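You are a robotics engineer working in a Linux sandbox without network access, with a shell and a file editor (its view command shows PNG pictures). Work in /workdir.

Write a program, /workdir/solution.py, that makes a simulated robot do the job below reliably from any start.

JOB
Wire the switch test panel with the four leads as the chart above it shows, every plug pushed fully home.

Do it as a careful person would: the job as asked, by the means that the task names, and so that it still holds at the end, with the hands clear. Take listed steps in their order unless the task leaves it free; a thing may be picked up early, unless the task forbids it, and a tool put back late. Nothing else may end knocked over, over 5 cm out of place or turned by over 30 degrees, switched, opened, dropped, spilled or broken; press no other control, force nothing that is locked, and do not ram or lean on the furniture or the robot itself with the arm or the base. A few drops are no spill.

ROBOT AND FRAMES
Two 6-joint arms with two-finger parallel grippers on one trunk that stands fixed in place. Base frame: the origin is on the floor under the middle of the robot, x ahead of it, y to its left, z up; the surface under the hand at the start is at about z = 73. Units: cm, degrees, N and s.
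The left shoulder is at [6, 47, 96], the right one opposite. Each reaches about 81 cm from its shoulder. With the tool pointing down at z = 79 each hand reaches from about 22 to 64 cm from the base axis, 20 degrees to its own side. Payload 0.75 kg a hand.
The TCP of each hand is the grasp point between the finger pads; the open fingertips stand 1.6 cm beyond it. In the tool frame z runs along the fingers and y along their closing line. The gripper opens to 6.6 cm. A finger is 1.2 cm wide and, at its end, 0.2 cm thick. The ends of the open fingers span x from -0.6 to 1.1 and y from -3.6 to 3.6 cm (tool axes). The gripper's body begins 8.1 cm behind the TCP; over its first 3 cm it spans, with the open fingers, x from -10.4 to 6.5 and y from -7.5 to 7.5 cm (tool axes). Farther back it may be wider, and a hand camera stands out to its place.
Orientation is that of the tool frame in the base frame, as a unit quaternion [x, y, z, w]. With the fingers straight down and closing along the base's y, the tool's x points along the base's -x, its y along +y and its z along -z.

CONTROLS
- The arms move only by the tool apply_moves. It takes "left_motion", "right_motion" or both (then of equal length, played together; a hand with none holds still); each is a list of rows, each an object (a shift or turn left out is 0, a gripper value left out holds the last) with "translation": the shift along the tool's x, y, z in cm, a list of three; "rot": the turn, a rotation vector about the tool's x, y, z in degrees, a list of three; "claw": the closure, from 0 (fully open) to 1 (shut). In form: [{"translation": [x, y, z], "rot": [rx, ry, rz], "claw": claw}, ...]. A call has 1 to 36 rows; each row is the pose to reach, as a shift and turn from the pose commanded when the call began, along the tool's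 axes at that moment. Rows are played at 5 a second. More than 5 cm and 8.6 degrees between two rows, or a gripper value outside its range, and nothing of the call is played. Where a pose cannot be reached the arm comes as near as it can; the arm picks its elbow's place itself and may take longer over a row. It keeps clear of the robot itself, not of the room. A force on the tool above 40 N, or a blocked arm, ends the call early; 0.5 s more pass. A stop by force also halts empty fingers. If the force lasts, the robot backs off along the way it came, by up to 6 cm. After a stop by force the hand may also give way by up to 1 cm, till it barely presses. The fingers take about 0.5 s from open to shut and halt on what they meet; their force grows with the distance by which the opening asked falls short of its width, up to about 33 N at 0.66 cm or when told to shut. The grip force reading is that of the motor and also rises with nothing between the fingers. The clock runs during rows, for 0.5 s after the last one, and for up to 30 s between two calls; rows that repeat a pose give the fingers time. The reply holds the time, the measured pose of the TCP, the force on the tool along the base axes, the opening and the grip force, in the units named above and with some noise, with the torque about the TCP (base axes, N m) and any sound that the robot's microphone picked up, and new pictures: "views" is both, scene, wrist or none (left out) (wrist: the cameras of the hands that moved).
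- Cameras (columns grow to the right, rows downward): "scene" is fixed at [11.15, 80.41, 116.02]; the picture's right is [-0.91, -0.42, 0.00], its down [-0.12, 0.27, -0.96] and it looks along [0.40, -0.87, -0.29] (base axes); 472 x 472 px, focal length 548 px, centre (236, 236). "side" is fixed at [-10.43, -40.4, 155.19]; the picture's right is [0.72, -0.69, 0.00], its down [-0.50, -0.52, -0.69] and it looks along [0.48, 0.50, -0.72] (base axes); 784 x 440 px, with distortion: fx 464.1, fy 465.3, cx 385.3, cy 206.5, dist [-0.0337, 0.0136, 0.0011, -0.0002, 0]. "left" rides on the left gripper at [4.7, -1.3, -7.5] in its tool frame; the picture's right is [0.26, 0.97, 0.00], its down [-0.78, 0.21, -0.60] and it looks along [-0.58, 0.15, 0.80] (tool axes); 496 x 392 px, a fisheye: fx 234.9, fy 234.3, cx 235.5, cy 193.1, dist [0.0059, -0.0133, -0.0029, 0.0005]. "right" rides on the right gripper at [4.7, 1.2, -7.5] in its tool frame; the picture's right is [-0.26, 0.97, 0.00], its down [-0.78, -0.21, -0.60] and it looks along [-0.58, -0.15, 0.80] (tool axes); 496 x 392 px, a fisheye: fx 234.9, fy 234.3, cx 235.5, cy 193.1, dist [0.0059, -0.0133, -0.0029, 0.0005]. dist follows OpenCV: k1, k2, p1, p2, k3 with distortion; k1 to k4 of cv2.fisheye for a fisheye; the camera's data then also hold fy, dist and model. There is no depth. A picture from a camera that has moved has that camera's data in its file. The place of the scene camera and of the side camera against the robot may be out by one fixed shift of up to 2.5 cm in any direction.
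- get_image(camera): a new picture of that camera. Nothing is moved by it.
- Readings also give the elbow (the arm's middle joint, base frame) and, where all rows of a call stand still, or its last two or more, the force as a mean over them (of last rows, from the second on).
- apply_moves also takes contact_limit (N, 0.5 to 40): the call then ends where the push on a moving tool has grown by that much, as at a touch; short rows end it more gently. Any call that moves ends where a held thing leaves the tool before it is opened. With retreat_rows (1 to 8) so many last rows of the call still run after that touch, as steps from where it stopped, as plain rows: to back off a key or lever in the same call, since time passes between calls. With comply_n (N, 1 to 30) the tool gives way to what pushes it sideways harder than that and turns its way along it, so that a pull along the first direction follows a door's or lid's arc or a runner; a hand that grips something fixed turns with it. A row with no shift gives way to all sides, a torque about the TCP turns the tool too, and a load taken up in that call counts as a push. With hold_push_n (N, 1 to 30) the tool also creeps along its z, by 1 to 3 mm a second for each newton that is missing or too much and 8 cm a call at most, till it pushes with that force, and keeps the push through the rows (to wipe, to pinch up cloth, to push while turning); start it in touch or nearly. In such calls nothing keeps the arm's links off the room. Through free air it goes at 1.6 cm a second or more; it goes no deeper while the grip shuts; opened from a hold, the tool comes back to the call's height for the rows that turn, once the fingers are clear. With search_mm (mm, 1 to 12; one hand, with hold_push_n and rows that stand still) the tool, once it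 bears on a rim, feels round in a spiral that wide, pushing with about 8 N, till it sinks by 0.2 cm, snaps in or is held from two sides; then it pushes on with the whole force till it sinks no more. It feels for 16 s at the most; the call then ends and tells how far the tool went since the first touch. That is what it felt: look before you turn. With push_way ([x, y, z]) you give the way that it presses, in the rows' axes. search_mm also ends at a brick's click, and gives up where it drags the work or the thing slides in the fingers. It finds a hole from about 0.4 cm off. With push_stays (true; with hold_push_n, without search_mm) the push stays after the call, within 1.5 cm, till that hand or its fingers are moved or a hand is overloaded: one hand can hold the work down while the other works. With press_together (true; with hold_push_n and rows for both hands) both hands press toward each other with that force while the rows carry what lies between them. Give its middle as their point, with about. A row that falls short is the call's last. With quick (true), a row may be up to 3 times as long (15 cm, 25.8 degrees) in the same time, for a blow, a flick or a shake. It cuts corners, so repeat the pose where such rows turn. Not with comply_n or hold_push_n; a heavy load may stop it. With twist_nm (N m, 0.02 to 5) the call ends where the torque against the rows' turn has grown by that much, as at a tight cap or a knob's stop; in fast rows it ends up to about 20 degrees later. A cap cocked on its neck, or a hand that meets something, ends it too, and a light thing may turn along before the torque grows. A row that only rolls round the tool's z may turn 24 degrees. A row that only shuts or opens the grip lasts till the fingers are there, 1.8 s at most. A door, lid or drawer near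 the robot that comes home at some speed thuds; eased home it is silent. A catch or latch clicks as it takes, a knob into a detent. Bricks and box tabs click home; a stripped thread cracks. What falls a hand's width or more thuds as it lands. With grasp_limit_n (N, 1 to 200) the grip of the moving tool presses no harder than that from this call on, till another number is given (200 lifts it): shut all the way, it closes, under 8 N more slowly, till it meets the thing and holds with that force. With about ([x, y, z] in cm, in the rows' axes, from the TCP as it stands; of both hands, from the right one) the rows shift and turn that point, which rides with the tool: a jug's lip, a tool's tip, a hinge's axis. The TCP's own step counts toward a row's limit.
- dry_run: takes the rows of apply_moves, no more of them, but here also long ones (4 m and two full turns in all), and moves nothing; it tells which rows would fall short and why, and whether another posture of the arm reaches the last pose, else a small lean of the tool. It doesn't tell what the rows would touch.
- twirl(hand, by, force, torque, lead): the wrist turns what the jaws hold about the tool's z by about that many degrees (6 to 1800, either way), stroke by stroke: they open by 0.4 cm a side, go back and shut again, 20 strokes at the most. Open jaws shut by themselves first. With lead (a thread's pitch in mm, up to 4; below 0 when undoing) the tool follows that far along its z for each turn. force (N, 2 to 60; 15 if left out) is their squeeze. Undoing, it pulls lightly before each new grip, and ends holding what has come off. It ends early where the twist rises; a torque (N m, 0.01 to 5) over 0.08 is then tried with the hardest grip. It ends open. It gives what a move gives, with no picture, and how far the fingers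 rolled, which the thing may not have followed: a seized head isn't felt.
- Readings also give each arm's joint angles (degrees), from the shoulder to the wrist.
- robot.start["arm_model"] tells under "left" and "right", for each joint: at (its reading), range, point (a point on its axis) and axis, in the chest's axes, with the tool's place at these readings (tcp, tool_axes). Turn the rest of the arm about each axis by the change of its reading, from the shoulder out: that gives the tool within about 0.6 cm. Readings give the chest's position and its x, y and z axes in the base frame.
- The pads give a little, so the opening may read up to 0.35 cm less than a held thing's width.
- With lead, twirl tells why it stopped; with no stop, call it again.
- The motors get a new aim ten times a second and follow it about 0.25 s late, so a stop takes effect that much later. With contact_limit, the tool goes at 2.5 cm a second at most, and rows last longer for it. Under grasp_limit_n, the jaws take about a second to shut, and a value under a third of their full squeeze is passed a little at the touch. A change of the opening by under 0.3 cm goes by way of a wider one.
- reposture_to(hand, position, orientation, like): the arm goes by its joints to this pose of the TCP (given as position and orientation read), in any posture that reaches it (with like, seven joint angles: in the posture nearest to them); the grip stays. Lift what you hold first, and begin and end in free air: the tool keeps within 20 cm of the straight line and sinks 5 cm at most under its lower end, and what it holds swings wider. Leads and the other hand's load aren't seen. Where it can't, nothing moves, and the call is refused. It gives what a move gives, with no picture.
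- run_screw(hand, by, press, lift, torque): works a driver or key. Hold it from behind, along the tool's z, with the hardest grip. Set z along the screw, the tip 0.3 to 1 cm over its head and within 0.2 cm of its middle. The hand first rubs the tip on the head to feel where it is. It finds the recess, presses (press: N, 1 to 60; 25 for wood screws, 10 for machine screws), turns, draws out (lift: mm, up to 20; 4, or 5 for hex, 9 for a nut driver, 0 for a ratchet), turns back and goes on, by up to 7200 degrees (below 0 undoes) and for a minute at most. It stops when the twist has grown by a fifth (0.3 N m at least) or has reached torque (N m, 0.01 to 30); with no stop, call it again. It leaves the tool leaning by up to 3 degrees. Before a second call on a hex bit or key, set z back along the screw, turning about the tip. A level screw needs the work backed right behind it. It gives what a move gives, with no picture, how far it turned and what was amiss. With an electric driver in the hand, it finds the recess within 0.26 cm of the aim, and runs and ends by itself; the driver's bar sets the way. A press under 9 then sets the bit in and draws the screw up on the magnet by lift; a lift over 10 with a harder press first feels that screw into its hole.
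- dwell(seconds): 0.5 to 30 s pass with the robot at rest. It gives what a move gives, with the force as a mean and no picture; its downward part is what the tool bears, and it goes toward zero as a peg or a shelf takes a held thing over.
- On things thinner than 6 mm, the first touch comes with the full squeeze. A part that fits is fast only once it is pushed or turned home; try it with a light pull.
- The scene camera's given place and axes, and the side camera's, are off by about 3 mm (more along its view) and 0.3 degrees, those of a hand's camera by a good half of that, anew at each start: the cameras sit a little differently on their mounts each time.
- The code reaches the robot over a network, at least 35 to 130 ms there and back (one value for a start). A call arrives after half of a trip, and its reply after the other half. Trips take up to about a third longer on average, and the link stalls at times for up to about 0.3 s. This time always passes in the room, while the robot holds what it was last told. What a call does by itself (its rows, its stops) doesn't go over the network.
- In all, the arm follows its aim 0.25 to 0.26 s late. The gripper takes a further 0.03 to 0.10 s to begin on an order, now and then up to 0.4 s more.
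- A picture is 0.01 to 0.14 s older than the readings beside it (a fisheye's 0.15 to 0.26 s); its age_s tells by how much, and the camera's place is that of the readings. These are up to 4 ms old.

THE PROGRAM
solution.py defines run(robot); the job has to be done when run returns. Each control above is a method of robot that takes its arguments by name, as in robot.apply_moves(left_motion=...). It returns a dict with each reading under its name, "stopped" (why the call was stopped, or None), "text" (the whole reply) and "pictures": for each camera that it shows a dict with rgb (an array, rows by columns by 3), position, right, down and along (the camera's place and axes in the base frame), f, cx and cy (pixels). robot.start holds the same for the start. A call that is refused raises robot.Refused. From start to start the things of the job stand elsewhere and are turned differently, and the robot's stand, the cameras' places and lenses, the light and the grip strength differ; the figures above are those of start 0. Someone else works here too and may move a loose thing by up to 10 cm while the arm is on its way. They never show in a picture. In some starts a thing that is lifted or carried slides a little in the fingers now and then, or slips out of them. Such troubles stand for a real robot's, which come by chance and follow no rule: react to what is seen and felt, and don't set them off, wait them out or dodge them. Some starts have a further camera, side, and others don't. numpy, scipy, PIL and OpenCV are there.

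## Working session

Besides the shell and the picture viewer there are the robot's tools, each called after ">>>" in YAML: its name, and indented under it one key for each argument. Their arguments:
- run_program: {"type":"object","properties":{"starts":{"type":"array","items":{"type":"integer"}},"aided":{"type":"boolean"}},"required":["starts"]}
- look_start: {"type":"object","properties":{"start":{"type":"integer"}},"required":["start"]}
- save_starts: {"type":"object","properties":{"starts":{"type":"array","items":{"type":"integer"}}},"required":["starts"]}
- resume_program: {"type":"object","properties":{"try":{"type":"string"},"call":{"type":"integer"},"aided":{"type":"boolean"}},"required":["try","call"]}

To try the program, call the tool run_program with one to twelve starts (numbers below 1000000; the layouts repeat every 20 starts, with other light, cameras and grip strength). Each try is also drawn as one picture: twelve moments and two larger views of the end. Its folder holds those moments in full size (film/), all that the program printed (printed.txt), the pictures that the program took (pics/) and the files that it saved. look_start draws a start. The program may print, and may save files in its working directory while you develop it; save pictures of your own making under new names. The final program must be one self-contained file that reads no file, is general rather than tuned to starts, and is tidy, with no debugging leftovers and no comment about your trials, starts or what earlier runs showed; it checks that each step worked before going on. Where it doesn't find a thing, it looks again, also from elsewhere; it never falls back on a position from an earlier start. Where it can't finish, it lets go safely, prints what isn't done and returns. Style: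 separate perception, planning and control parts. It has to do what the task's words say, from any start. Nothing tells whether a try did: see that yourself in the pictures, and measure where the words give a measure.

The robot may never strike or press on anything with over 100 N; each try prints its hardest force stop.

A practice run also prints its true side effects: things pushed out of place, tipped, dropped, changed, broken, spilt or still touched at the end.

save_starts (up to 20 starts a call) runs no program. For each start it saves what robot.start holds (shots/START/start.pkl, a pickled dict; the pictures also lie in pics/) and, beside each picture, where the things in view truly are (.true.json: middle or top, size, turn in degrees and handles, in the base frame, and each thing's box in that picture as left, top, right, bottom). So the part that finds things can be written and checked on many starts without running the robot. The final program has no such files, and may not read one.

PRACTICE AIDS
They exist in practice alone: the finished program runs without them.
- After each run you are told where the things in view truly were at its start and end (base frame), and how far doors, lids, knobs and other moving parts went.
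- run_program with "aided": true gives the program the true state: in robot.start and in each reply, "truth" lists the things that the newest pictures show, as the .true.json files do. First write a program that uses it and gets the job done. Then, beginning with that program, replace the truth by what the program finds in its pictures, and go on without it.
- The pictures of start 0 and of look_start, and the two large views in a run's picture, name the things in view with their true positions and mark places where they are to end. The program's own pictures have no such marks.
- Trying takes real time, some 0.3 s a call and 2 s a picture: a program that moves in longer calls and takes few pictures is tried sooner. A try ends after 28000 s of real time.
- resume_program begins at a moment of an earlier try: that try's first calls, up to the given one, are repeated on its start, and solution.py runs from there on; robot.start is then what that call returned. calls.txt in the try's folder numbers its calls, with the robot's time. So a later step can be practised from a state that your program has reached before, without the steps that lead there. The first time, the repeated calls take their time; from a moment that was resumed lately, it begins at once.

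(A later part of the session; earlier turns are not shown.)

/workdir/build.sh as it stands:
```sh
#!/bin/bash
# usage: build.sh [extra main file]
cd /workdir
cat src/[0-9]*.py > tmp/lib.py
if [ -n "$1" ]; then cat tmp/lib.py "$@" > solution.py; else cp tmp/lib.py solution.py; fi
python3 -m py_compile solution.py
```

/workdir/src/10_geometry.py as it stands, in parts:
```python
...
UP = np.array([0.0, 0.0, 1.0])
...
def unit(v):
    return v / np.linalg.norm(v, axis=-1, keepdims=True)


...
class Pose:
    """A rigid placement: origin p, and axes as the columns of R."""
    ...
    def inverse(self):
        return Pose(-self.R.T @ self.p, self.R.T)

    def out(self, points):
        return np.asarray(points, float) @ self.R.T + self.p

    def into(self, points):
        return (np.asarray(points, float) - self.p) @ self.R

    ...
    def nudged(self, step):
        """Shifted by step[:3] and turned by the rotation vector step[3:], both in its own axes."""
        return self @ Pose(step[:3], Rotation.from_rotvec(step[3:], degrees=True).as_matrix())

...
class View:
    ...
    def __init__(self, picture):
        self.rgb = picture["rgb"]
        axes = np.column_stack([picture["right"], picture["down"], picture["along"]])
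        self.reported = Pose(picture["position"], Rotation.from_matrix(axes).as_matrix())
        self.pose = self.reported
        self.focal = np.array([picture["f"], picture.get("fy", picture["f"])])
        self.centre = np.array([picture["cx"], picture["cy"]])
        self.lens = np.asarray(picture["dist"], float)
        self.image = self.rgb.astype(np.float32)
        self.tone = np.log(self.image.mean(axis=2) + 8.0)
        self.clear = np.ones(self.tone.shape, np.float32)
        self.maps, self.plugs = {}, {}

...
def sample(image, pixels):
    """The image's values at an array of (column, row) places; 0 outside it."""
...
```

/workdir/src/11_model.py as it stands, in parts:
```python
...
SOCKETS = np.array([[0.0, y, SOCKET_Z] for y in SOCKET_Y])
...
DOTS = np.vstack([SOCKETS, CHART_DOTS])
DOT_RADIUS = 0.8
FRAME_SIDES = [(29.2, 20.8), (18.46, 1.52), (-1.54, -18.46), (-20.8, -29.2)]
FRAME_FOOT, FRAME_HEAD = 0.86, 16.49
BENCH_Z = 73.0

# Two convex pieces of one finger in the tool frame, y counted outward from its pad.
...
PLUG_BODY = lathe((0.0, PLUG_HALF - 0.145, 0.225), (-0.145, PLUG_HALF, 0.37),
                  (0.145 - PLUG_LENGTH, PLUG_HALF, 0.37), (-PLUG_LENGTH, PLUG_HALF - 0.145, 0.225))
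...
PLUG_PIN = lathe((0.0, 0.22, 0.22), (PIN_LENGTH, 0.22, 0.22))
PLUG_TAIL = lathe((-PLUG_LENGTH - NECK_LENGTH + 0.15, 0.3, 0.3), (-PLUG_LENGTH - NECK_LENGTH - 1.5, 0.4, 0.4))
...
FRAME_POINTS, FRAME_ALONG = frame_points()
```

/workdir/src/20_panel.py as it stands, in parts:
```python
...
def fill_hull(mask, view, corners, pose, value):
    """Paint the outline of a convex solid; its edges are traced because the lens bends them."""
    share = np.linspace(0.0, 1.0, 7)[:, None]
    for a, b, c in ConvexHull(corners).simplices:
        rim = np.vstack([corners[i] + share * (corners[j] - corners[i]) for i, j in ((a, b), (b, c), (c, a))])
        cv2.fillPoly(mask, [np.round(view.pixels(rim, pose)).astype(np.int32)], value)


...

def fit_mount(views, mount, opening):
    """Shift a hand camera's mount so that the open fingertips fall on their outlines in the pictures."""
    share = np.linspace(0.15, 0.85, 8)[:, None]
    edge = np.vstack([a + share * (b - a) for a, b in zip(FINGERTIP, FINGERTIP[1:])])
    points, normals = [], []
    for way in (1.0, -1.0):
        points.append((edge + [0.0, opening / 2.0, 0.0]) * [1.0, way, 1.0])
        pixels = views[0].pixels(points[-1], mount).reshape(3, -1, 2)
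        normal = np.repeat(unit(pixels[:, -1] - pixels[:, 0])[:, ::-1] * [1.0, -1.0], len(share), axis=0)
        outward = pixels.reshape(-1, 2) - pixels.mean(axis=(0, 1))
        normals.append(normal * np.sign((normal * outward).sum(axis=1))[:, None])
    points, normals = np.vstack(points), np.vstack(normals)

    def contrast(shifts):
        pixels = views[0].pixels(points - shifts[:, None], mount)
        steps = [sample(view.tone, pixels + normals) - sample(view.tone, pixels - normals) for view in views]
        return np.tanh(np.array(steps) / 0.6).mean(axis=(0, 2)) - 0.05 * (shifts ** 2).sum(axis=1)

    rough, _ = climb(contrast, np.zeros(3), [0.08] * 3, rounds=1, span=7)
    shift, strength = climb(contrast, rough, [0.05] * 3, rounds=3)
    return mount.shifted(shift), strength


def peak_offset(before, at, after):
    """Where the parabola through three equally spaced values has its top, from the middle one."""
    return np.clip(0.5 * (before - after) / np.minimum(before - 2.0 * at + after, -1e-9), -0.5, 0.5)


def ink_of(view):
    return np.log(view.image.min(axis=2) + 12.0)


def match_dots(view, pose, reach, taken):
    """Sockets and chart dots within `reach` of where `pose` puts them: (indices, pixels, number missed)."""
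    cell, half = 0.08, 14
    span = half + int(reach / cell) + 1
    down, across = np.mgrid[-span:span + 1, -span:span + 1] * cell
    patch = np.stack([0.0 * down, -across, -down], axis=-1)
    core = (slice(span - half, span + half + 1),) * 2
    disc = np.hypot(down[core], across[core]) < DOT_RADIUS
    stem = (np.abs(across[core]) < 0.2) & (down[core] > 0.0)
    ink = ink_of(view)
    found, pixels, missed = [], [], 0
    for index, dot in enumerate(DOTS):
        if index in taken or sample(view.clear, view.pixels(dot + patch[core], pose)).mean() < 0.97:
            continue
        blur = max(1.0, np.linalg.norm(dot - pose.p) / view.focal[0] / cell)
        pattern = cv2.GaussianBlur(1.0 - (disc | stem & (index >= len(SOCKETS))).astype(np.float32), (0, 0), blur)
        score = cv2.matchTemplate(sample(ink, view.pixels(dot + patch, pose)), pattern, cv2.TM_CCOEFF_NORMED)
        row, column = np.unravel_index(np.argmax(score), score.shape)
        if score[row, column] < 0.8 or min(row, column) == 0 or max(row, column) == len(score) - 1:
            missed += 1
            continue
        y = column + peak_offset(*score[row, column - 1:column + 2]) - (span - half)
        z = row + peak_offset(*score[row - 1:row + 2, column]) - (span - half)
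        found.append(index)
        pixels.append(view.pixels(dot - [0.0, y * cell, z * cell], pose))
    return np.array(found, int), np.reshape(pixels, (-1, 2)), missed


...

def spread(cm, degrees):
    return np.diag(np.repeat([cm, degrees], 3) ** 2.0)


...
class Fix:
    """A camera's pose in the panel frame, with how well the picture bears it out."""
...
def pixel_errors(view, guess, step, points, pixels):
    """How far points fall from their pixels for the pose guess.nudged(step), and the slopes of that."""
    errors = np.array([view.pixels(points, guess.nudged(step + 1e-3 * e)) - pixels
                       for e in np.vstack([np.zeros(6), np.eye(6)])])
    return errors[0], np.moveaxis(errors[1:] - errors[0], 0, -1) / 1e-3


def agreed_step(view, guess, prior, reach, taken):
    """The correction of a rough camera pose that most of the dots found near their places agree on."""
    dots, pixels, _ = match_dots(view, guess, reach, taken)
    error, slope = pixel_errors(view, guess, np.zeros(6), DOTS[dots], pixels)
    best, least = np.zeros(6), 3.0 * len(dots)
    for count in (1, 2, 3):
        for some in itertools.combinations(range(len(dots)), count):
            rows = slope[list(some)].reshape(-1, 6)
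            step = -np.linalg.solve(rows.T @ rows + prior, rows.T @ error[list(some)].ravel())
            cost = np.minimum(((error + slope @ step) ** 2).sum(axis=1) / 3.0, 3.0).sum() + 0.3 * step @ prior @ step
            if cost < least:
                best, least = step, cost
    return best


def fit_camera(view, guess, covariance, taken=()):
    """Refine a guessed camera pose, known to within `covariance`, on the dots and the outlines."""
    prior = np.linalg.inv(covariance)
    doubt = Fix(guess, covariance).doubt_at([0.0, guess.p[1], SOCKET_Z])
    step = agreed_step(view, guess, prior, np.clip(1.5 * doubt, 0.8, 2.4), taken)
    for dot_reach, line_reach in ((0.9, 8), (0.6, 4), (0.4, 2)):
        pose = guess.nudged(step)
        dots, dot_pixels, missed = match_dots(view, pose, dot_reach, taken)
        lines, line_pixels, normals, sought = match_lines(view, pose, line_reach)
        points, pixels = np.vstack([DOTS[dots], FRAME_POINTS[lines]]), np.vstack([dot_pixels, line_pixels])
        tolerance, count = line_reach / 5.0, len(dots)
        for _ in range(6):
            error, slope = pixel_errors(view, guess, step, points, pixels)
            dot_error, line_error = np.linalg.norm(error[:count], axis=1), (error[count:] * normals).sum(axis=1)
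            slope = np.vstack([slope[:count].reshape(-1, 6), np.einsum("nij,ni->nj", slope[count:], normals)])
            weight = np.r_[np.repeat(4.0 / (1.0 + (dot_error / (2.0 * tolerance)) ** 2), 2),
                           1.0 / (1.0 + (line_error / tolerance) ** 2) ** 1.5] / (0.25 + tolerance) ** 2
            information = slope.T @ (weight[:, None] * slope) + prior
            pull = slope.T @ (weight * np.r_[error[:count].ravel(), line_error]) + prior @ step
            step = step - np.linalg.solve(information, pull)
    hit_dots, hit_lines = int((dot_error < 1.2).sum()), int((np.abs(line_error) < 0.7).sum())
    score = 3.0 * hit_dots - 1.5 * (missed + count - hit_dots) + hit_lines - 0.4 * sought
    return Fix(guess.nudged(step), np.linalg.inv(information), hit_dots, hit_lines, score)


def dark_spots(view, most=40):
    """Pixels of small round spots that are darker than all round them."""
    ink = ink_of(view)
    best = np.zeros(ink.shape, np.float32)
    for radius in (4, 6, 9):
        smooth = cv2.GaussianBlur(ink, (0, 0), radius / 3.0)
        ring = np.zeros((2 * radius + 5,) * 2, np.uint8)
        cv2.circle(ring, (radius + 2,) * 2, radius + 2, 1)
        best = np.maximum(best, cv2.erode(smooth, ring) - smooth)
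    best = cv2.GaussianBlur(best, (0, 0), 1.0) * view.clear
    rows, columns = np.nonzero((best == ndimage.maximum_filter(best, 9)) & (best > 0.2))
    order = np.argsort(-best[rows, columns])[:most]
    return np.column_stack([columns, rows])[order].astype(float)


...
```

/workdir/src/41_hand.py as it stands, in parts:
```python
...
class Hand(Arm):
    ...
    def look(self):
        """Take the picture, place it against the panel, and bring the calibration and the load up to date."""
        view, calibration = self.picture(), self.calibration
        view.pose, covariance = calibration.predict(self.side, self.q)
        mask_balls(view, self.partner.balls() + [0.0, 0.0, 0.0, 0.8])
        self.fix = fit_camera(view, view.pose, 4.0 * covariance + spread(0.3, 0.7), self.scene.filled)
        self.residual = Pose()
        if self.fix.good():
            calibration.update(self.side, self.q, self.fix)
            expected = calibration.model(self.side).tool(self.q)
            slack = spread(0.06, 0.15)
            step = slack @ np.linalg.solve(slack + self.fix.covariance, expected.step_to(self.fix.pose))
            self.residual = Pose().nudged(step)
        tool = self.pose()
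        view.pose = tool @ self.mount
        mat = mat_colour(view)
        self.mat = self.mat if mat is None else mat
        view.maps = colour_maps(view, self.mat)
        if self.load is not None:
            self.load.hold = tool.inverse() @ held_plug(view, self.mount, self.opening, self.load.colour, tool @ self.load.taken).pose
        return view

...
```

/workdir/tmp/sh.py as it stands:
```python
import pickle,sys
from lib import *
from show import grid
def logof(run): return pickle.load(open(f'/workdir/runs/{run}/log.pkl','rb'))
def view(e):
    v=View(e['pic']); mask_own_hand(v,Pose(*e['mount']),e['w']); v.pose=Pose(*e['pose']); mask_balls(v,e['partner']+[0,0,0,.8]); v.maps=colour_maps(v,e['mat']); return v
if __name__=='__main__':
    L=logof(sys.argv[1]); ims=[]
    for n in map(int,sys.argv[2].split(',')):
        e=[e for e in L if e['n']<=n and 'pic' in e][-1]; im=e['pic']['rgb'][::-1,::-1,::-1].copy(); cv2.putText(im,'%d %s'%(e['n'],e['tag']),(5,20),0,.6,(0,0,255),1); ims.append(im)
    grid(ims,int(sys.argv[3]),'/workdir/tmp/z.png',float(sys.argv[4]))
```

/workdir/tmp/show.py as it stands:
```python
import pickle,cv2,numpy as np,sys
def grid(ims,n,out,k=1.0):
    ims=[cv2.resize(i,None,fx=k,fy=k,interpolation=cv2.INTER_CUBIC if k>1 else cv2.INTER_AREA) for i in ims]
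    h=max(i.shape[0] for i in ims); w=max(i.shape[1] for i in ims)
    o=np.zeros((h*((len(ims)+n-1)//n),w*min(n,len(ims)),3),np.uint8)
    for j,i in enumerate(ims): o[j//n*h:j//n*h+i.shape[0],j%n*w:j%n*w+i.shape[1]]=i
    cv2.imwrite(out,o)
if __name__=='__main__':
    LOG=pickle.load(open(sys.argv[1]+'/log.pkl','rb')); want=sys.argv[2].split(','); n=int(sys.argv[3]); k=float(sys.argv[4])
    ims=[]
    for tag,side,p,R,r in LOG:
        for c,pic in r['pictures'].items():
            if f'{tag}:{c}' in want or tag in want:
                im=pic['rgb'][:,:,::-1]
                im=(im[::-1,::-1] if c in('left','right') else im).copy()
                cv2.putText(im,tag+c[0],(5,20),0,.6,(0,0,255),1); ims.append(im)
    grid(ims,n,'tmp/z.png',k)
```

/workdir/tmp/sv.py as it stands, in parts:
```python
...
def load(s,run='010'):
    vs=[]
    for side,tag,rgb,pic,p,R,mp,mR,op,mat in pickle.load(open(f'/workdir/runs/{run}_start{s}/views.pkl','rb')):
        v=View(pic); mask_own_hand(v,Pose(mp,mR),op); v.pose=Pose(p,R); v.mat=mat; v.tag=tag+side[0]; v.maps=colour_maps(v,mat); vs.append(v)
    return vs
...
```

```bash
cd /workdir && cp -r src tmp/src_v2 && python3 - <<'EOF'
p='src/11_model.py'; s=open(p).read()
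s=s.replace("""FRAME_FOOT, FRAME_HEAD = 0.86, 16.49
""","""FRAME_FOOT, FRAME_HEAD = 0.86, 16.49
FACE_FOOT = np.array([(0.0, y, 0.22) for y in np.arange(-28.5, 29.0, 1.5)])
""")
open(p,'w').write(s)

p='src/10_geometry.py'; s=open(p).read()
s=s.replace("""        self.clear = np.ones(self.tone.shape, np.float32)
""","""        self.warmth = cv2.GaussianBlur(np.log((self.image[..., 0] + 8.0) / (self.image[..., 2] + 8.0)), (0, 0), 0.7)
        self.clear = np.ones(self.tone.shape, np.float32)
""")
open(p,'w').write(s)

p='src/20_panel.py'; s=open(p).read()
a=s.index("def match_dots"); b=s.index("def spread(")
s=s[:a]+'''def masked_match(image, clear, pattern):
    """For each place of a pattern on an image: their correlation where the image is clear, and the contrast."""
    image = image - image.mean()

    def total(values, kernel):
        return cv2.matchTemplate(values * clear, kernel, cv2.TM_CCORR)

    count = total(1.0, pattern ** 0) + 1e-3
    image_mean, pattern_mean = total(image, pattern ** 0) / count, total(1.0, pattern) / count
    shared = total(image, pattern) / count - image_mean * pattern_mean
    image_spread = np.maximum(total(image ** 2, pattern ** 0) / count - image_mean ** 2, 1e-3)
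    pattern_spread = np.maximum(total(1.0, pattern ** 2) / count - pattern_mean ** 2, 1e-2)
    return shared / np.sqrt(image_spread * pattern_spread), shared / pattern_spread


def match_dots(view, pose, reach, taken):
    """Sockets and chart dots within `reach` of where `pose` puts them: (indices, pixels, shares seen, number missed)."""
    cell, half = 0.08, 14
    span = half + int(reach / cell) + 1
    down, across = np.mgrid[-span:span + 1, -span:span + 1] * cell
    patch = np.stack([0.0 * down, -across, -down], axis=-1)
    core = (slice(span - half, span + half + 1),) * 2
    disc = np.hypot(down[core], across[core]) < DOT_RADIUS
    rim = (np.abs(np.hypot(down[core], across[core]) - DOT_RADIUS) < 0.15).astype(np.float32)
    stem = (np.abs(across[core]) < 0.2) & (down[core] > 0.0)
    ink = ink_of(view)
    found, missed = [], 0
    for index, dot in enumerate(DOTS):
        places = view.pixels(dot + patch, pose)
        clear = sample(view.clear, places)
        share = cv2.matchTemplate(clear, rim / rim.sum(), cv2.TM_CCORR)
        if index in taken or share.max() < 0.4:
            continue
        blur = max(1.0, np.linalg.norm(dot - pose.p) / view.focal[0] / cell)
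        pattern = cv2.GaussianBlur(1.0 - (disc | stem & (index >= len(SOCKETS))).astype(np.float32), (0, 0), blur)
        score, contrast = masked_match(sample(ink, places), clear, pattern)
        row, column = np.unravel_index(np.argmax(score * (share > 0.25) * (contrast > 0.3)), score.shape)
        inside = 0 < min(row, column) and max(row, column) < len(score) - 1
        if inside and share[row, column] > 0.4 and score[row, column] > 0.95 - 0.15 * share[row, column]:
            y = column + peak_offset(*score[row, column - 1:column + 2]) - (span - half)
            z = row + peak_offset(*score[row - 1:row + 2, column]) - (span - half)
            found.append((index, *view.pixels(dot - [0.0, y * cell, z * cell], pose), share[row, column]))
        else:
            missed += share[span - half, span - half] > 0.97
    found = np.reshape(found, (-1, 4))
    return found[:, 0].astype(int), found[:, 1:3], found[:, 3], missed


def cross_sections(view, pose, points, along, reach):
    """Strips of pixels across lines through the points: (their middles, normals, offsets, pixels, where clear)."""
    middle = view.pixels(points, pose)
    along = view.pixels(points + 0.45 * along, pose) - middle
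    normal = unit(along + 1e-9)[:, ::-1] * [1.0, -1.0]
    steps = np.arange(-reach - 2.5, reach + 2.6, 0.5)
    strip = (middle[:, None, None] + steps[:, None, None] * normal[:, None, None]
             + np.linspace(-1.0, 1.0, 7)[:, None] * along[:, None, None])
    clear = sample(view.clear, strip).min(axis=2) > 0.99
    return middle, normal, steps[5:-5], strip, clear[:, :-10] & clear[:, 10:]


def peaks(strength, valid, steps, least):
    """The best valid peak of each row of `strength`, near ones preferred: (rows that have one, its offsets)."""
    best = 1 + np.argmax((strength * valid / (1.0 + 0.3 * (steps / steps[-1]) ** 2))[:, 1:-1], axis=1)
    rows = np.arange(len(best))
    before, at, after = (strength[rows, best + k] for k in (-1, 0, 1))
    good = valid[rows, best] & (at > least) & (at >= before) & (at >= after)
    return rows[good], (steps[best] + 0.5 * peak_offset(before, at, after))[good]


def match_lines(view, pose, reach):
    """Thin dark lines within `reach` pixels of the printed outlines: (points, pixels, normals, number sought)."""
    middle, normal, steps, strip, clear = cross_sections(view, pose, FRAME_POINTS, FRAME_ALONG, reach)
    tone, warmth = sample(view.tone, strip).mean(axis=2), sample(view.warmth, strip).mean(axis=2)
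    depth = (tone[:, :-10] + tone[:, 10:]) / 2.0 - tone[:, 5:-5]
    on_face = clear & (np.abs(warmth[:, :-10] - warmth[:, 10:]) < 0.14)
    rows, offsets = peaks(depth, on_face & (np.abs(tone[:, :-10] - tone[:, 10:]) < 0.1 + depth) & (depth < 0.7), steps, 0.035)
    return FRAME_POINTS[rows], middle[rows] + offsets[:, None] * normal[rows], normal[rows], int(on_face[:, len(steps) // 2].sum())


def match_foot(view, pose, reach):
    """Where the face meets the mat, within `reach` pixels of where it should: (points, pixels, normals)."""
    middle, normal, steps, strip, clear = cross_sections(view, pose, FACE_FOOT, np.array([0.0, 1.0, 0.0]), reach)
    upward = np.sign(((view.pixels(FACE_FOOT + UP, pose) - middle) * normal).sum(axis=1))[:, None]
    warmth = np.median(sample(view.warmth, strip), axis=2) * upward
    rise = warmth[:, 10:] - warmth[:, :-10]
    rows, offsets = peaks(warmth[:, 7:-3] - warmth[:, 3:-7], clear & (rise > 0.22) & (rise < 0.6), steps, 0.08)
    return FACE_FOOT[rows], middle[rows] + offsets[:, None] * normal[rows], normal[rows]


'''+s[b:]
s=s.replace("dots, pixels, _ = match_dots(view, guess, reach, taken)","dots, pixels, _, _ = match_dots(view, guess, reach, taken)")
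a=s.index("    for dot_reach, line_reach in"); b=s.index("def dark_spots")
s=s[:a]+'''    for dot_reach, line_reach, foot_reach in ((1.3, 10, 24), (0.9, 7, 8), (0.6, 4, 4), (0.4, 2, 2)):
        pose = guess.nudged(step)
        dots, dot_pixels, shares, missed = match_dots(view, pose, dot_reach, taken)
        *lines, sought = match_lines(view, pose, line_reach)
        points, pixels, normals = (np.vstack(parts) for parts in zip(lines, match_foot(view, pose, foot_reach)))
        trust = np.where(np.arange(len(points)) < len(lines[0]), 1.0, 0.1 * foot_reach)
        points, pixels = np.vstack([DOTS[dots], points]), np.vstack([dot_pixels, pixels])
        tolerance, count = line_reach / 5.0, len(dots)
        for _ in range(5):
            error, slope = pixel_errors(view, guess, step, points, pixels)
            dot_error, line_error = np.linalg.norm(error[:count], axis=1), (error[count:] * normals).sum(axis=1)
            slope = np.vstack([slope[:count].reshape(-1, 6), np.einsum("nij,ni->nj", slope[count:], normals)])
            weight = np.r_[np.repeat(4.0 * shares ** 2 / (1.0 + (dot_error / (2.0 * tolerance)) ** 2), 2),
                           trust / (1.0 + (line_error / tolerance) ** 2) ** 1.5] / (0.25 + tolerance) ** 2
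            information = slope.T @ (weight[:, None] * slope) + prior
            pull = slope.T @ (weight * np.r_[error[:count].ravel(), line_error]) + prior @ step
            step = step - np.linalg.solve(information, pull)
    hit_dots, hit_lines = int((dot_error < 1.2).sum()), int((np.abs(line_error[:len(lines[0])]) < 0.7).sum())
    score = 3.0 * hit_dots - 1.5 * (missed + count - hit_dots) + hit_lines - 0.4 * sought
    return Fix(guess.nudged(step), np.linalg.inv(information), hit_dots, hit_lines, score)


'''+s[b:]
s=s.replace('''def fit_mount(''','''def mask_plug(view, plug):
    """Mark as not clear what a plug hides, with a margin."""
    for solid in (PLUG_BODY, PLUG_PIN, PLUG_TAIL):
        middle = solid.mean(axis=0)
        fill_hull(view.clear, view, plug.out(solid + 0.25 * unit(solid - middle)), view.pose, 0.0)


def fit_mount(''')
open(p,'w').write(s)

p='src/41_hand.py'; s=open(p).read()
s=s.replace("""        self.fix = fit_camera(""","""        if self.load is not None:
            mask_plug(view, view.pose @ self.mount.inverse() @ self.load.hold)
        self.fix = fit_camera(""")
open(p,'w').write(s)
EOF
./build.sh tmp/hook.py; cd tmp; cat > cf.py <<'EOF'
from sh import *
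import time
np.set_printoptions(precision=2,suppress=True,linewidth=220)
LAY=pickle.load(open('layouts.pkl','rb'))
rng=np.random.default_rng(0)
amp=float(sys.argv[1])
for run in sys.argv[2:]:
    L=logof(run); P=np.r_[LAY[int(run.split('start')[1])%20][0][:2],73]
    res={}
    es=[e for e in L if 'pic' in e]
    t0=time.time()
    for e in es[::2]:
        v=view(e); mount=Pose(*e['mount'])
        if e['hold'] is not None: mask_plug(v,v.pose@mount.inverse()@Pose(*e['hold']))
        ref=fit_camera(v,v.pose,spread(.4,.8),e['filled'])
        f=fit_camera(v,v.pose.nudged(rng.normal(size=6)*amp*[1,1,1,2,2,2] if False else rng.normal(size=6)*amp*np.array([1,1,1,2,2,2])),spread(.4+amp,.8+2*amp),e['filled'])
        tip=mount.inverse().out([0,0,0]); tip=mount.into([0,0,1.])
        d=np.linalg.norm(f.pose.out(tip)-ref.pose.out(tip)); d0=ref.pose.out(tip)-v.pose.out(tip)
        r=res.setdefault(e['tag'],[]); err=[np.nan]*3
        if e['tag']=='in':
            B=ref.pose@mount.inverse()@Pose(*e['hold']); m=B.out([-1.4,0,0])
            ts=[np.array(t['centre'])-P for t in e['truth'] if t['name']==e['colour']+' plug']
            if ts: err=min(ts,key=lambda t:np.linalg.norm(t-m))-m
        r.append((e['n'],ref.good(),f.good(),d,np.linalg.norm(d0),ref.dots,ref.score,*err))
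    print(run,'%.2fs/fit'%((time.time()-t0)/len(es)))
    for k,r in res.items():
        r=np.array(r,float); print('  ',k,len(r),'good %.2f %.2f'%(r[:,1].mean(),r[:,2].mean()),'diverged&good',r[(r[:,3]>.25)&(r[:,2]>0),0].astype(int),'changed',len(r[r[:,4]>.25]),'dots %.1f'%r[:,5].mean(), *(['err mean',np.nanmean(r[:,7:],0),'sd',np.nanstd(r[:,7:],0),'big z',r[np.abs(r[:,9])>.25,0].astype(int)] if k=='in' else []))
EOF
python3 cf.py 0.4 013_start30 013_start32 & python3 cf.py 0.4 013_start31 013_start33; wait
```

```text
013_start30 0.37s/fit
   start 1 good 1.00 1.00 diverged&good [] changed 0 dots 8.0
   survey 39 good 1.00 1.00 diverged&good [] changed 0 dots 5.0
   take 20 good 0.90 0.85 diverged&good [] changed 6 dots 2.4
   in 48 good 1.00 1.00 diverged&good [200 217 234 262 452 467 479 512] changed 26 dots 1.4 err mean [-0.1  -0.01 -0.01] sd [0.17 0.07 0.16] big z [178 200 341 343 365]
   lay 2 good 0.50 1.00 diverged&good [553] changed 1 dots 0.5
013_start32 0.39s/fit
   start 1 good 1.00 1.00 diverged&good [] changed 0 dots 11.0
   survey 36 good 1.00 1.00 diverged&good [466 471] changed 0 dots 4.7
   take 22 good 0.91 0.91 diverged&good [187 263 268] changed 4 dots 1.6
   lay 3 good 1.00 1.00 diverged&good [] changed 0 dots 2.7
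   in 40 good 1.00 1.00 diverged&good [] changed 15 dots 1.9 err mean [ 0.13  0.   -0.09] sd [0.29 0.09 0.2 ] big z [327 357 389 391 431]
013_start31 0.36s/fit
   start 1 good 1.00 1.00 diverged&good [] changed 0 dots 10.0
   survey 56 good 1.00 1.00 diverged&good [309 342] changed 0 dots 4.0
   take 20 good 0.95 0.90 diverged&good [207] changed 3 dots 1.9
   in 15 good 1.00 1.00 diverged&good [] changed 0 dots 1.7 err mean [-0.12 -0.02  0.02] sd [0.12 0.06 0.05] big z []
   lay 1 good 1.00 1.00 diverged&good [] changed 0 dots 4.0
   again 2 good 1.00 1.00 diverged&good [] changed 0 dots 0.0
013_start33 0.40s/fit
   start 1 good 1.00 1.00 diverged&good [] changed 0 dots 9.0
   survey 68 good 1.00 0.99 diverged&good [547] changed 0 dots 4.4
   take 22 good 0.95 0.91 diverged&good [228 496] changed 4 dots 2.5
   lay 4 good 1.00 1.00 diverged&good [29] changed 0 dots 1.2
   in 32 good 1.00 1.00 diverged&good [] changed 0 dots 2.7 err mean [-0.2   0.01  0.  ] sd [0.1  0.05 0.12] big z [158]
```

```bash
cd /workdir/tmp && cat > cf2.py <<'EOF'
from sh import *
np.set_printoptions(precision=2,suppress=True,linewidth=220)
LAY=pickle.load(open('layouts.pkl','rb'))
rng=np.random.default_rng(1)
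run=sys.argv[1]; L=logof(run); P=np.r_[LAY[int(run.split('start')[1])%20][0][:2],73]
ims=[]
for n in map(int,sys.argv[2].split(',')):
    e=L[n-1]; v=view(e); mount=Pose(*e['mount'])
    if e['hold'] is not None: mask_plug(v,v.pose@mount.inverse()@Pose(*e['hold']))
    print(n,end=': ')
    for k in range(6):
        f=fit_camera(v,v.pose.nudged(rng.normal(size=6)*.4*(k>0)*np.array([1,1,1,2,2,2])),spread(.8,1.6) if k else spread(.4,.8),e['filled'])
        if k==0: ref=f
        m=(f.pose@mount.inverse()@(Pose(*e['hold']) if e['hold'] else Pose())).out([-1.4,0,0])
        ts=[np.array(t['centre'])-P for t in e['truth'] if t['name']==e['colour']+' plug']
        print(min(ts,key=lambda t:np.linalg.norm(t-m))-m,f.dots,f.lines,round(f.score),end=' | ')
    print()
    v.pose=ref.pose; k=2
    im=v.rgb[:,:,::-1].copy(); im[v.clear<1]=im[v.clear<1]*0.7+np.array([0,25,0])
    im=cv2.resize(im,None,fx=k,fy=k,interpolation=cv2.INTER_CUBIC)
    def dot(p,c,r=1): cv2.circle(im,tuple(map(int,(p+.5)*k)),r,c,-1)
    for p in v.pixels(FRAME_POINTS): dot(p,(0,0,255),2)
    for p in match_foot(v,v.pose,4)[1]: dot(p,(255,0,255),2)
    a=np.radians(np.arange(0,360,20))
    for d in DOTS:
        for p in v.pixels(d+np.c_[0*a,.8*np.cos(a),.8*np.sin(a)]): dot(p,(0,255,255))
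    for p in match_dots(v,v.pose,.6,e['filled'])[1]: dot(p,(0,255,0),3)
    im=im[::-1,::-1].copy(); cv2.putText(im,str(n),(3,25),0,.8,(0,0,255),2); ims.append(im[200:])
grid(ims,2,'z.png',.9)
EOF
python3 cf2.py 013_start30 200,452,178,341
```

```text
200: [-0.23 -0.06  0.4 ] 1 60 33 | [-0.23 -0.06  0.4 ] 1 60 33 | [-0.23 -0.06  0.4 ] 1 60 33 | [-0.21  0.2   0.36] 0 38 4 | [-0.23 -0.06  0.41] 1 57 30 | [ 0.14 -0.08  0.19] 1 47 18 | 
452: [ 0.04  0.06 -0.14] 0 50 26 | [ 0.03  0.06 -0.13] 0 50 27 | [ 0.04  0.06 -0.13] 0 49 26 | [ 0.03  0.05 -0.12] 0 50 27 | [ 0.6  -0.22 -0.43] 0 38 12 | [ 0.4   0.25 -0.29] 0 41 13 | 
178: [-0.34  0.05 -0.31] 3 67 42 | [-0.34  0.05 -0.31] 3 67 42 | [-0.34  0.05 -0.31] 3 67 42 | [-0.34  0.05 -0.31] 3 67 42 | [-0.34  0.05 -0.31] 3 67 42 | [-0.34  0.05 -0.31] 3 67 42 | 
341: [-0.12 -0.09  0.27] 1 45 27 | [-0.12 -0.09  0.26] 1 45 27 | [-0.02 -0.09  0.2 ] 1 43 25 | [-0.12 -0.09  0.26] 1 46 28 | [-0.12 -0.09  0.27] 1 45 27 | [-0.12 -0.09  0.26] 1 45 27 | 
```

View /workdir/tmp/z.png

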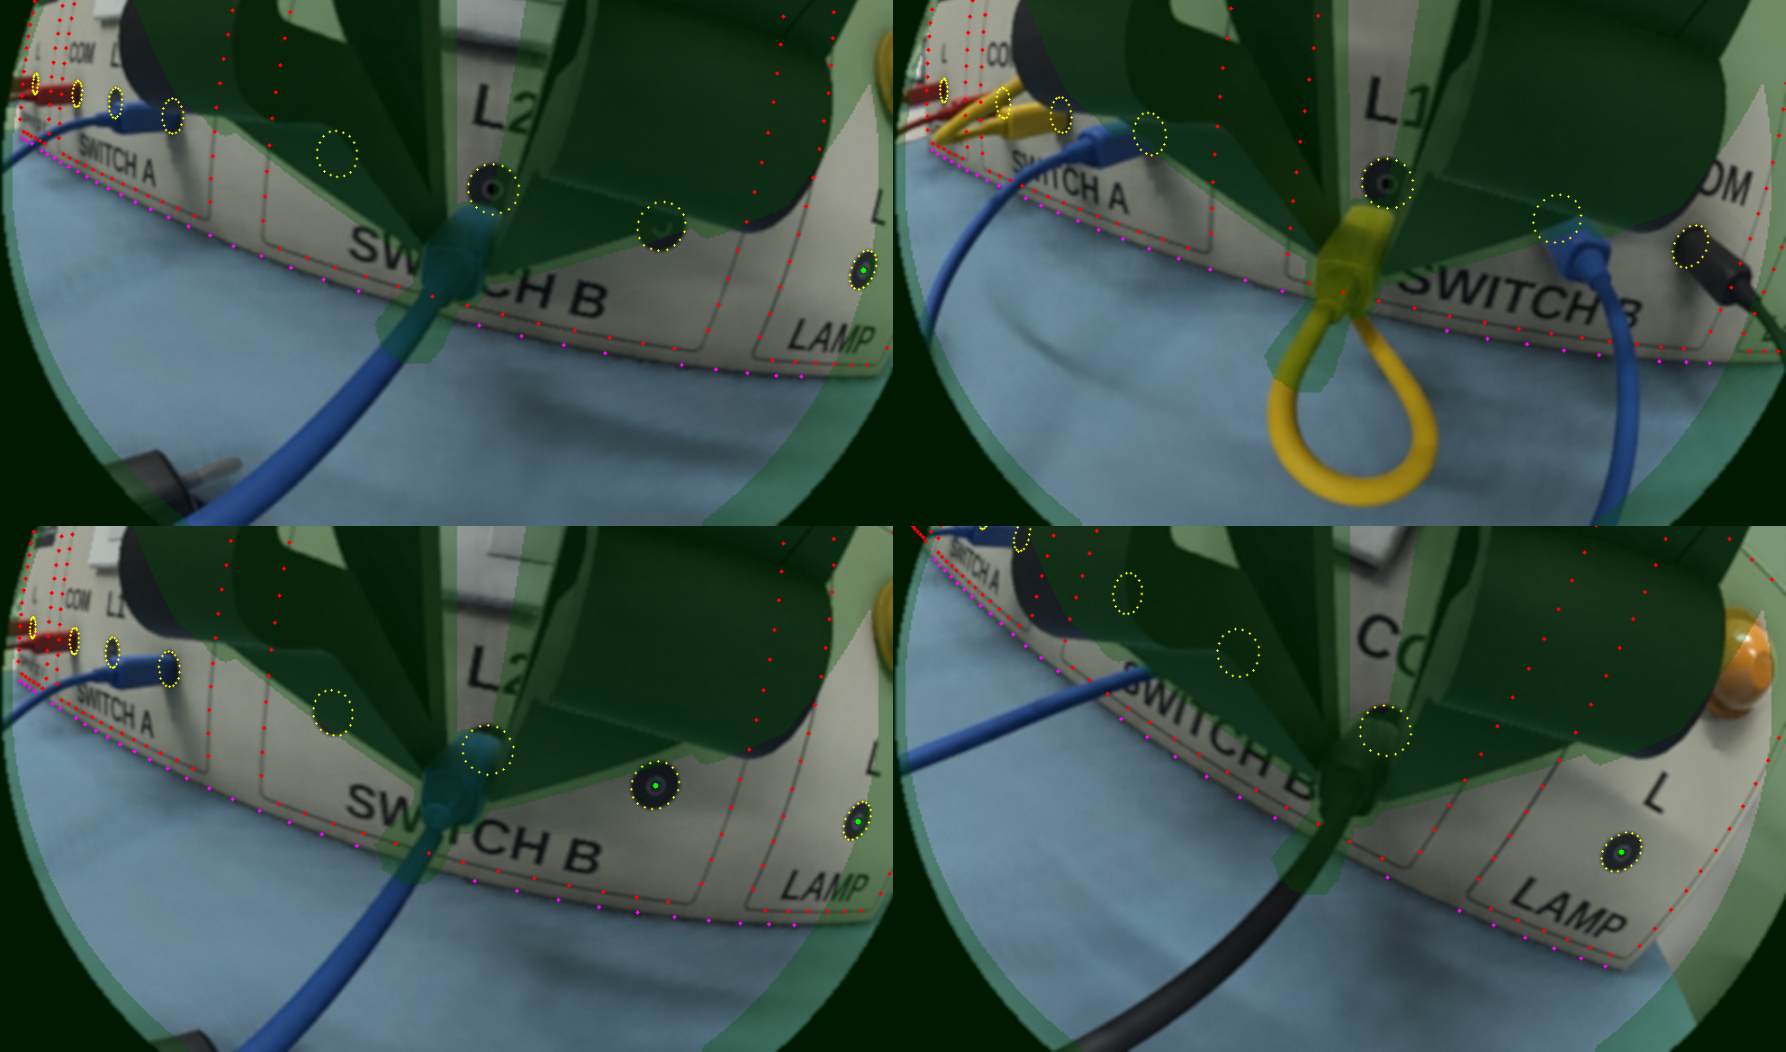

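```bash
cd /workdir && cat build.sh && wc -l src/*.py tmp/hook.py && ls runs && cat src/10_geometry.py src/11_model.py
```

```text
#!/bin/bash
# usage: build.sh [extra main file]
cd /workdir
cat src/[0-9]*.py > tmp/lib.py
if [ -n "$1" ]; then cat tmp/lib.py "$@" > solution.py; else cp tmp/lib.py solution.py; fi
python3 -m py_compile solution.py
   152 src/10_geometry.py
    64 src/11_model.py
   277 src/20_panel.py
   198 src/21_plugs.py
   140 src/22_survey.py
    49 src/23_calibration.py
   105 src/30_kinematics.py
   130 src/31_room.py
   312 src/32_moves.py
   149 src/40_arm.py
   118 src/41_hand.py
   198 src/42_handling.py
   169 src/50_job.py
    74 tmp/hook.py
  2135 total
002_start0
003_start0
004_start1
004_start13
004_start15
005_start13
006_start13
007_start13
008_start13
009_start14
010_start20
010_start21
010_start22
010_start23
010_start24
010_start25
010_start26
010_start27
010_start28
010_start29
011_start24
012_start21
012_start22
012_start29
013_start30
013_start31
013_start32
013_start33
"""Wire the two-way switch test panel as its chart shows.

Units are cm, degrees and N.  The parts, in order: geometry, perception, planning, control, the job.
"""
import contextlib
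import copy
import itertools
from dataclasses import dataclass

import cv2
import numpy as np
from scipy import ndimage
from scipy.optimize import least_squares
from scipy.spatial import ConvexHull
from scipy.spatial.transform import Rotation

# ======================================================================================
# Geometry
# ======================================================================================

SIDES = ("left", "right")
UP = np.array([0.0, 0.0, 1.0])


def turn(axes, angles):
    return Rotation.from_euler(axes, angles, degrees=True).as_matrix()


def about_z(angle):
    c, s = np.cos(np.radians(angle)), np.sin(np.radians(angle))
    return np.array([[c, -s, 0.0], [s, c, 0.0], [0.0, 0.0, 1.0]])


def about_y(angle):
    c, s = np.cos(np.radians(angle)), np.sin(np.radians(angle))
    return np.array([[c, 0.0, s], [0.0, 1.0, 0.0], [-s, 0.0, c]])


def unit(v):
    return v / np.linalg.norm(v, axis=-1, keepdims=True)


def heading(yaw):
    return np.array([np.cos(np.radians(yaw)), np.sin(np.radians(yaw)), 0.0])


def yaw_of(v):
    return float(np.degrees(np.arctan2(v[1], v[0])))


def wrap(angle):
    return (angle + 180.0) % 360.0 - 180.0


def tool_axes(yaw, tilt, roll=0.0):
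    """Fingers down, closing across the heading `yaw`, their tips swung forward by `tilt`."""
    return turn("ZXY", [yaw, roll, -tilt]) @ np.diag([-1.0, 1.0, -1.0])


class Pose:
    """A rigid placement: origin p, and axes as the columns of R."""

    def __init__(self, p=(0.0, 0.0, 0.0), R=None):
        self.p = np.array(p, float)
        self.R = np.eye(3) if R is None else np.array(R, float)

    def __matmul__(self, other):
        return Pose(self.p + self.R @ other.p, self.R @ other.R)

    def inverse(self):
        return Pose(-self.R.T @ self.p, self.R.T)

    def out(self, points):
        return np.asarray(points, float) @ self.R.T + self.p

    def into(self, points):
        return (np.asarray(points, float) - self.p) @ self.R

    def shifted(self, shift):
        return Pose(self.p + shift, self.R)

    def nudged(self, step):
        """Shifted by step[:3] and turned by the rotation vector step[3:], both in its own axes."""
        return self @ Pose(step[:3], Rotation.from_rotvec(step[3:], degrees=True).as_matrix())

    def step_to(self, other):
        return np.r_[self.into(other.p), Rotation.from_matrix(self.R.T @ other.R).as_rotvec(degrees=True)]

    def toward(self, other, share):
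        return self.nudged(self.step_to(other) * share)


class View:
    """One picture with its lens; `pose` places the camera, `reported` is where the robot says it is."""

    def __init__(self, picture):
        self.rgb = picture["rgb"]
        axes = np.column_stack([picture["right"], picture["down"], picture["along"]])
        self.reported = Pose(picture["position"], Rotation.from_matrix(axes).as_matrix())
        self.pose = self.reported
        self.focal = np.array([picture["f"], picture.get("fy", picture["f"])])
        self.centre = np.array([picture["cx"], picture["cy"]])
        self.lens = np.asarray(picture["dist"], float)
        self.image = self.rgb.astype(np.float32)
        self.tone = np.log(self.image.mean(axis=2) + 8.0)
        self.warmth = cv2.GaussianBlur(np.log((self.image[..., 0] + 8.0) / (self.image[..., 2] + 8.0)), (0, 0), 0.7)
        self.clear = np.ones(self.tone.shape, np.float32)
        self.maps, self.plugs = {}, {}

    def _stretch(self, angle):
        return 1.0 + angle ** 2 * np.polyval(self.lens[::-1], angle ** 2)

    def pixels(self, points, pose=None):
        q = (pose or self.pose).into(points)
        radius = np.hypot(q[..., 0], q[..., 1]) + 1e-9
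        angle = np.minimum(np.arctan2(radius, q[..., 2]), 1.6)
        return q[..., :2] * (angle * self._stretch(angle) / radius)[..., None] * self.focal + self.centre

    def rays(self, pixels):
        x = (np.asarray(pixels, float) - self.centre) / self.focal
        radius = np.linalg.norm(x, axis=-1) + 1e-9
        angle = radius
        for _ in range(4):
            angle = radius / self._stretch(angle)
        q = np.concatenate([x * (np.sin(angle) / radius)[..., None], np.cos(angle)[..., None]], axis=-1)
        return q @ self.pose.R.T

    def on_level(self, pixels, z):
        rays = self.rays(pixels)
        return self.pose.p + rays * ((z - self.pose.p[2]) / rays[..., 2])[..., None]


def sample(image, pixels):
    """The image's values at an array of (column, row) places; 0 outside it."""
    flat = np.asarray(pixels, np.float32).reshape(-1, 2)
    rows = len(flat) // 1024 + 1
    table = np.resize(flat, (rows * 1024, 2)).reshape(rows, 1024, 2)
    values = cv2.remap(image, table, None, cv2.INTER_LINEAR, borderMode=cv2.BORDER_CONSTANT)
    return values.reshape((-1,) + image.shape[2:])[:len(flat)].reshape(np.shape(pixels)[:-1] + image.shape[2:])


def climb(score, start, steps, rounds=4, span=2):
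    """Maximise score(rows of parameters) on grids that close in on the best place."""
    best, steps = np.array(start, float), np.array(steps, float)
    grid = np.array(list(itertools.product(range(-span, span + 1), repeat=len(best))), float)
    for _ in range(rounds):
        trials = best + grid * steps
        values = score(trials)
        best, steps = trials[np.argmax(values)], steps / 2.0
    return best, float(values.max())


# ======================================================================================
# Shapes of the things.  Panel frame: origin at the middle of the face's foot, x into the
# panel, y to the left, z up from the bench.
# ======================================================================================

SOCKET_Y = np.array([25.0, 15.5, 10.0, 4.5, -4.5, -10.0, -15.5, -25.0])
SOCKET_Z = 5.0
SOCKETS = np.array([[0.0, y, SOCKET_Z] for y in SOCKET_Y])
CHART_DOTS = SOCKETS + [9.0, 0.0, 20.5]
DOTS = np.vstack([SOCKETS, CHART_DOTS])
DOT_RADIUS = 0.8
FRAME_SIDES = [(29.2, 20.8), (18.46, 1.52), (-1.54, -18.46), (-20.8, -29.2)]
FRAME_FOOT, FRAME_HEAD = 0.86, 16.49
FACE_FOOT = np.array([(0.0, y, 0.22) for y in np.arange(-28.5, 29.0, 1.5)])
BENCH_Z = 73.0

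# Two convex pieces of one finger in the tool frame, y counted outward from its pad.
FINGER = [np.array([(-0.3, 0, 1.6), (0.85, 0, 1.6), (0.85, 0.2, 1.6), (-0.3, 0.2, 1.6), (1.3, 0.3, -4.6),
                    (-1.2, 0.1, -4.6), (1.7, 2.7, -3.4), (-1.2, 2.7, -3.4)]),
          np.array([(1.3, 0.3, -4.6), (-1.2, 0.1, -4.6), (1.7, 2.9, -3.1), (1.7, 3.5, -4.0), (-1.2, 3.5, -4.0),
                    (1.6, 0.8, -8.0), (-1.2, 0.2, -8.0), (1.6, 3.3, -8.0), (-1.0, 3.3, -8.0)])]
# The outline of a fingertip as its hand's camera sees it: outer edge, the end, inner edge.
FINGERTIP = np.array([(1.19, 1.17, -0.4), (0.85, 0.06, 1.6), (-0.22, 0.06, 1.6), (-0.5, 0.07, -0.4)])


# Plug frame: origin at the middle of the body's front, x along the pin.
COLOURS = ("red", "yellow", "blue", "black")
PLUG_HALF, PLUG_LENGTH, PIN_LENGTH, NECK_LENGTH = 0.645, 3.2, 1.4, 1.0


def lathe(*sections):
    """Corners of a convex solid along x; each section is (x, half width, corner radius)."""
    angles = np.radians([quarter + within for quarter in (0, 90, 180, 270) for within in (1, 45, 89)])
    around = np.column_stack([np.cos(angles), np.sin(angles)])
    return np.vstack([np.column_stack([np.full(len(angles), x), np.sign(around) * (half - radius) + radius * around])
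                      for x, half, radius in sections])


PLUG_BODY = lathe((0.0, PLUG_HALF - 0.145, 0.225), (-0.145, PLUG_HALF, 0.37),
                  (0.145 - PLUG_LENGTH, PLUG_HALF, 0.37), (-PLUG_LENGTH, PLUG_HALF - 0.145, 0.225))
PLUG_NECK = lathe((-PLUG_LENGTH, 0.475, 0.475), (-PLUG_LENGTH - NECK_LENGTH, 0.275, 0.275))
PLUG_PIN = lathe((0.0, 0.22, 0.22), (PIN_LENGTH, 0.22, 0.22))
PLUG_TAIL = lathe((-PLUG_LENGTH - NECK_LENGTH + 0.15, 0.3, 0.3), (-PLUG_LENGTH - NECK_LENGTH - 1.5, 0.4, 0.4))
PLUG_MIDDLE = np.array([-PLUG_LENGTH / 2.0, 0.0, 0.0])


def frame_points():
    """Points on the outlines printed round the four fields of the face, and the lines' directions."""
    points, along = [], []
    for left, right in FRAME_SIDES:
        for y in (left, right):
            for z in np.arange(FRAME_FOOT + 0.9, FRAME_HEAD - 0.8, 1.0):
                points.append((0.0, y, z))
                along.append((0.0, 0.0, 1.0))
        for z in (FRAME_FOOT, FRAME_HEAD):
            for y in np.arange(right + 1.0, left - 0.9, 1.25):
                points.append((0.0, y, z))
                along.append((0.0, 1.0, 0.0))
    return np.array(points), np.array(along)


FRAME_POINTS, FRAME_ALONG = frame_points()
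```

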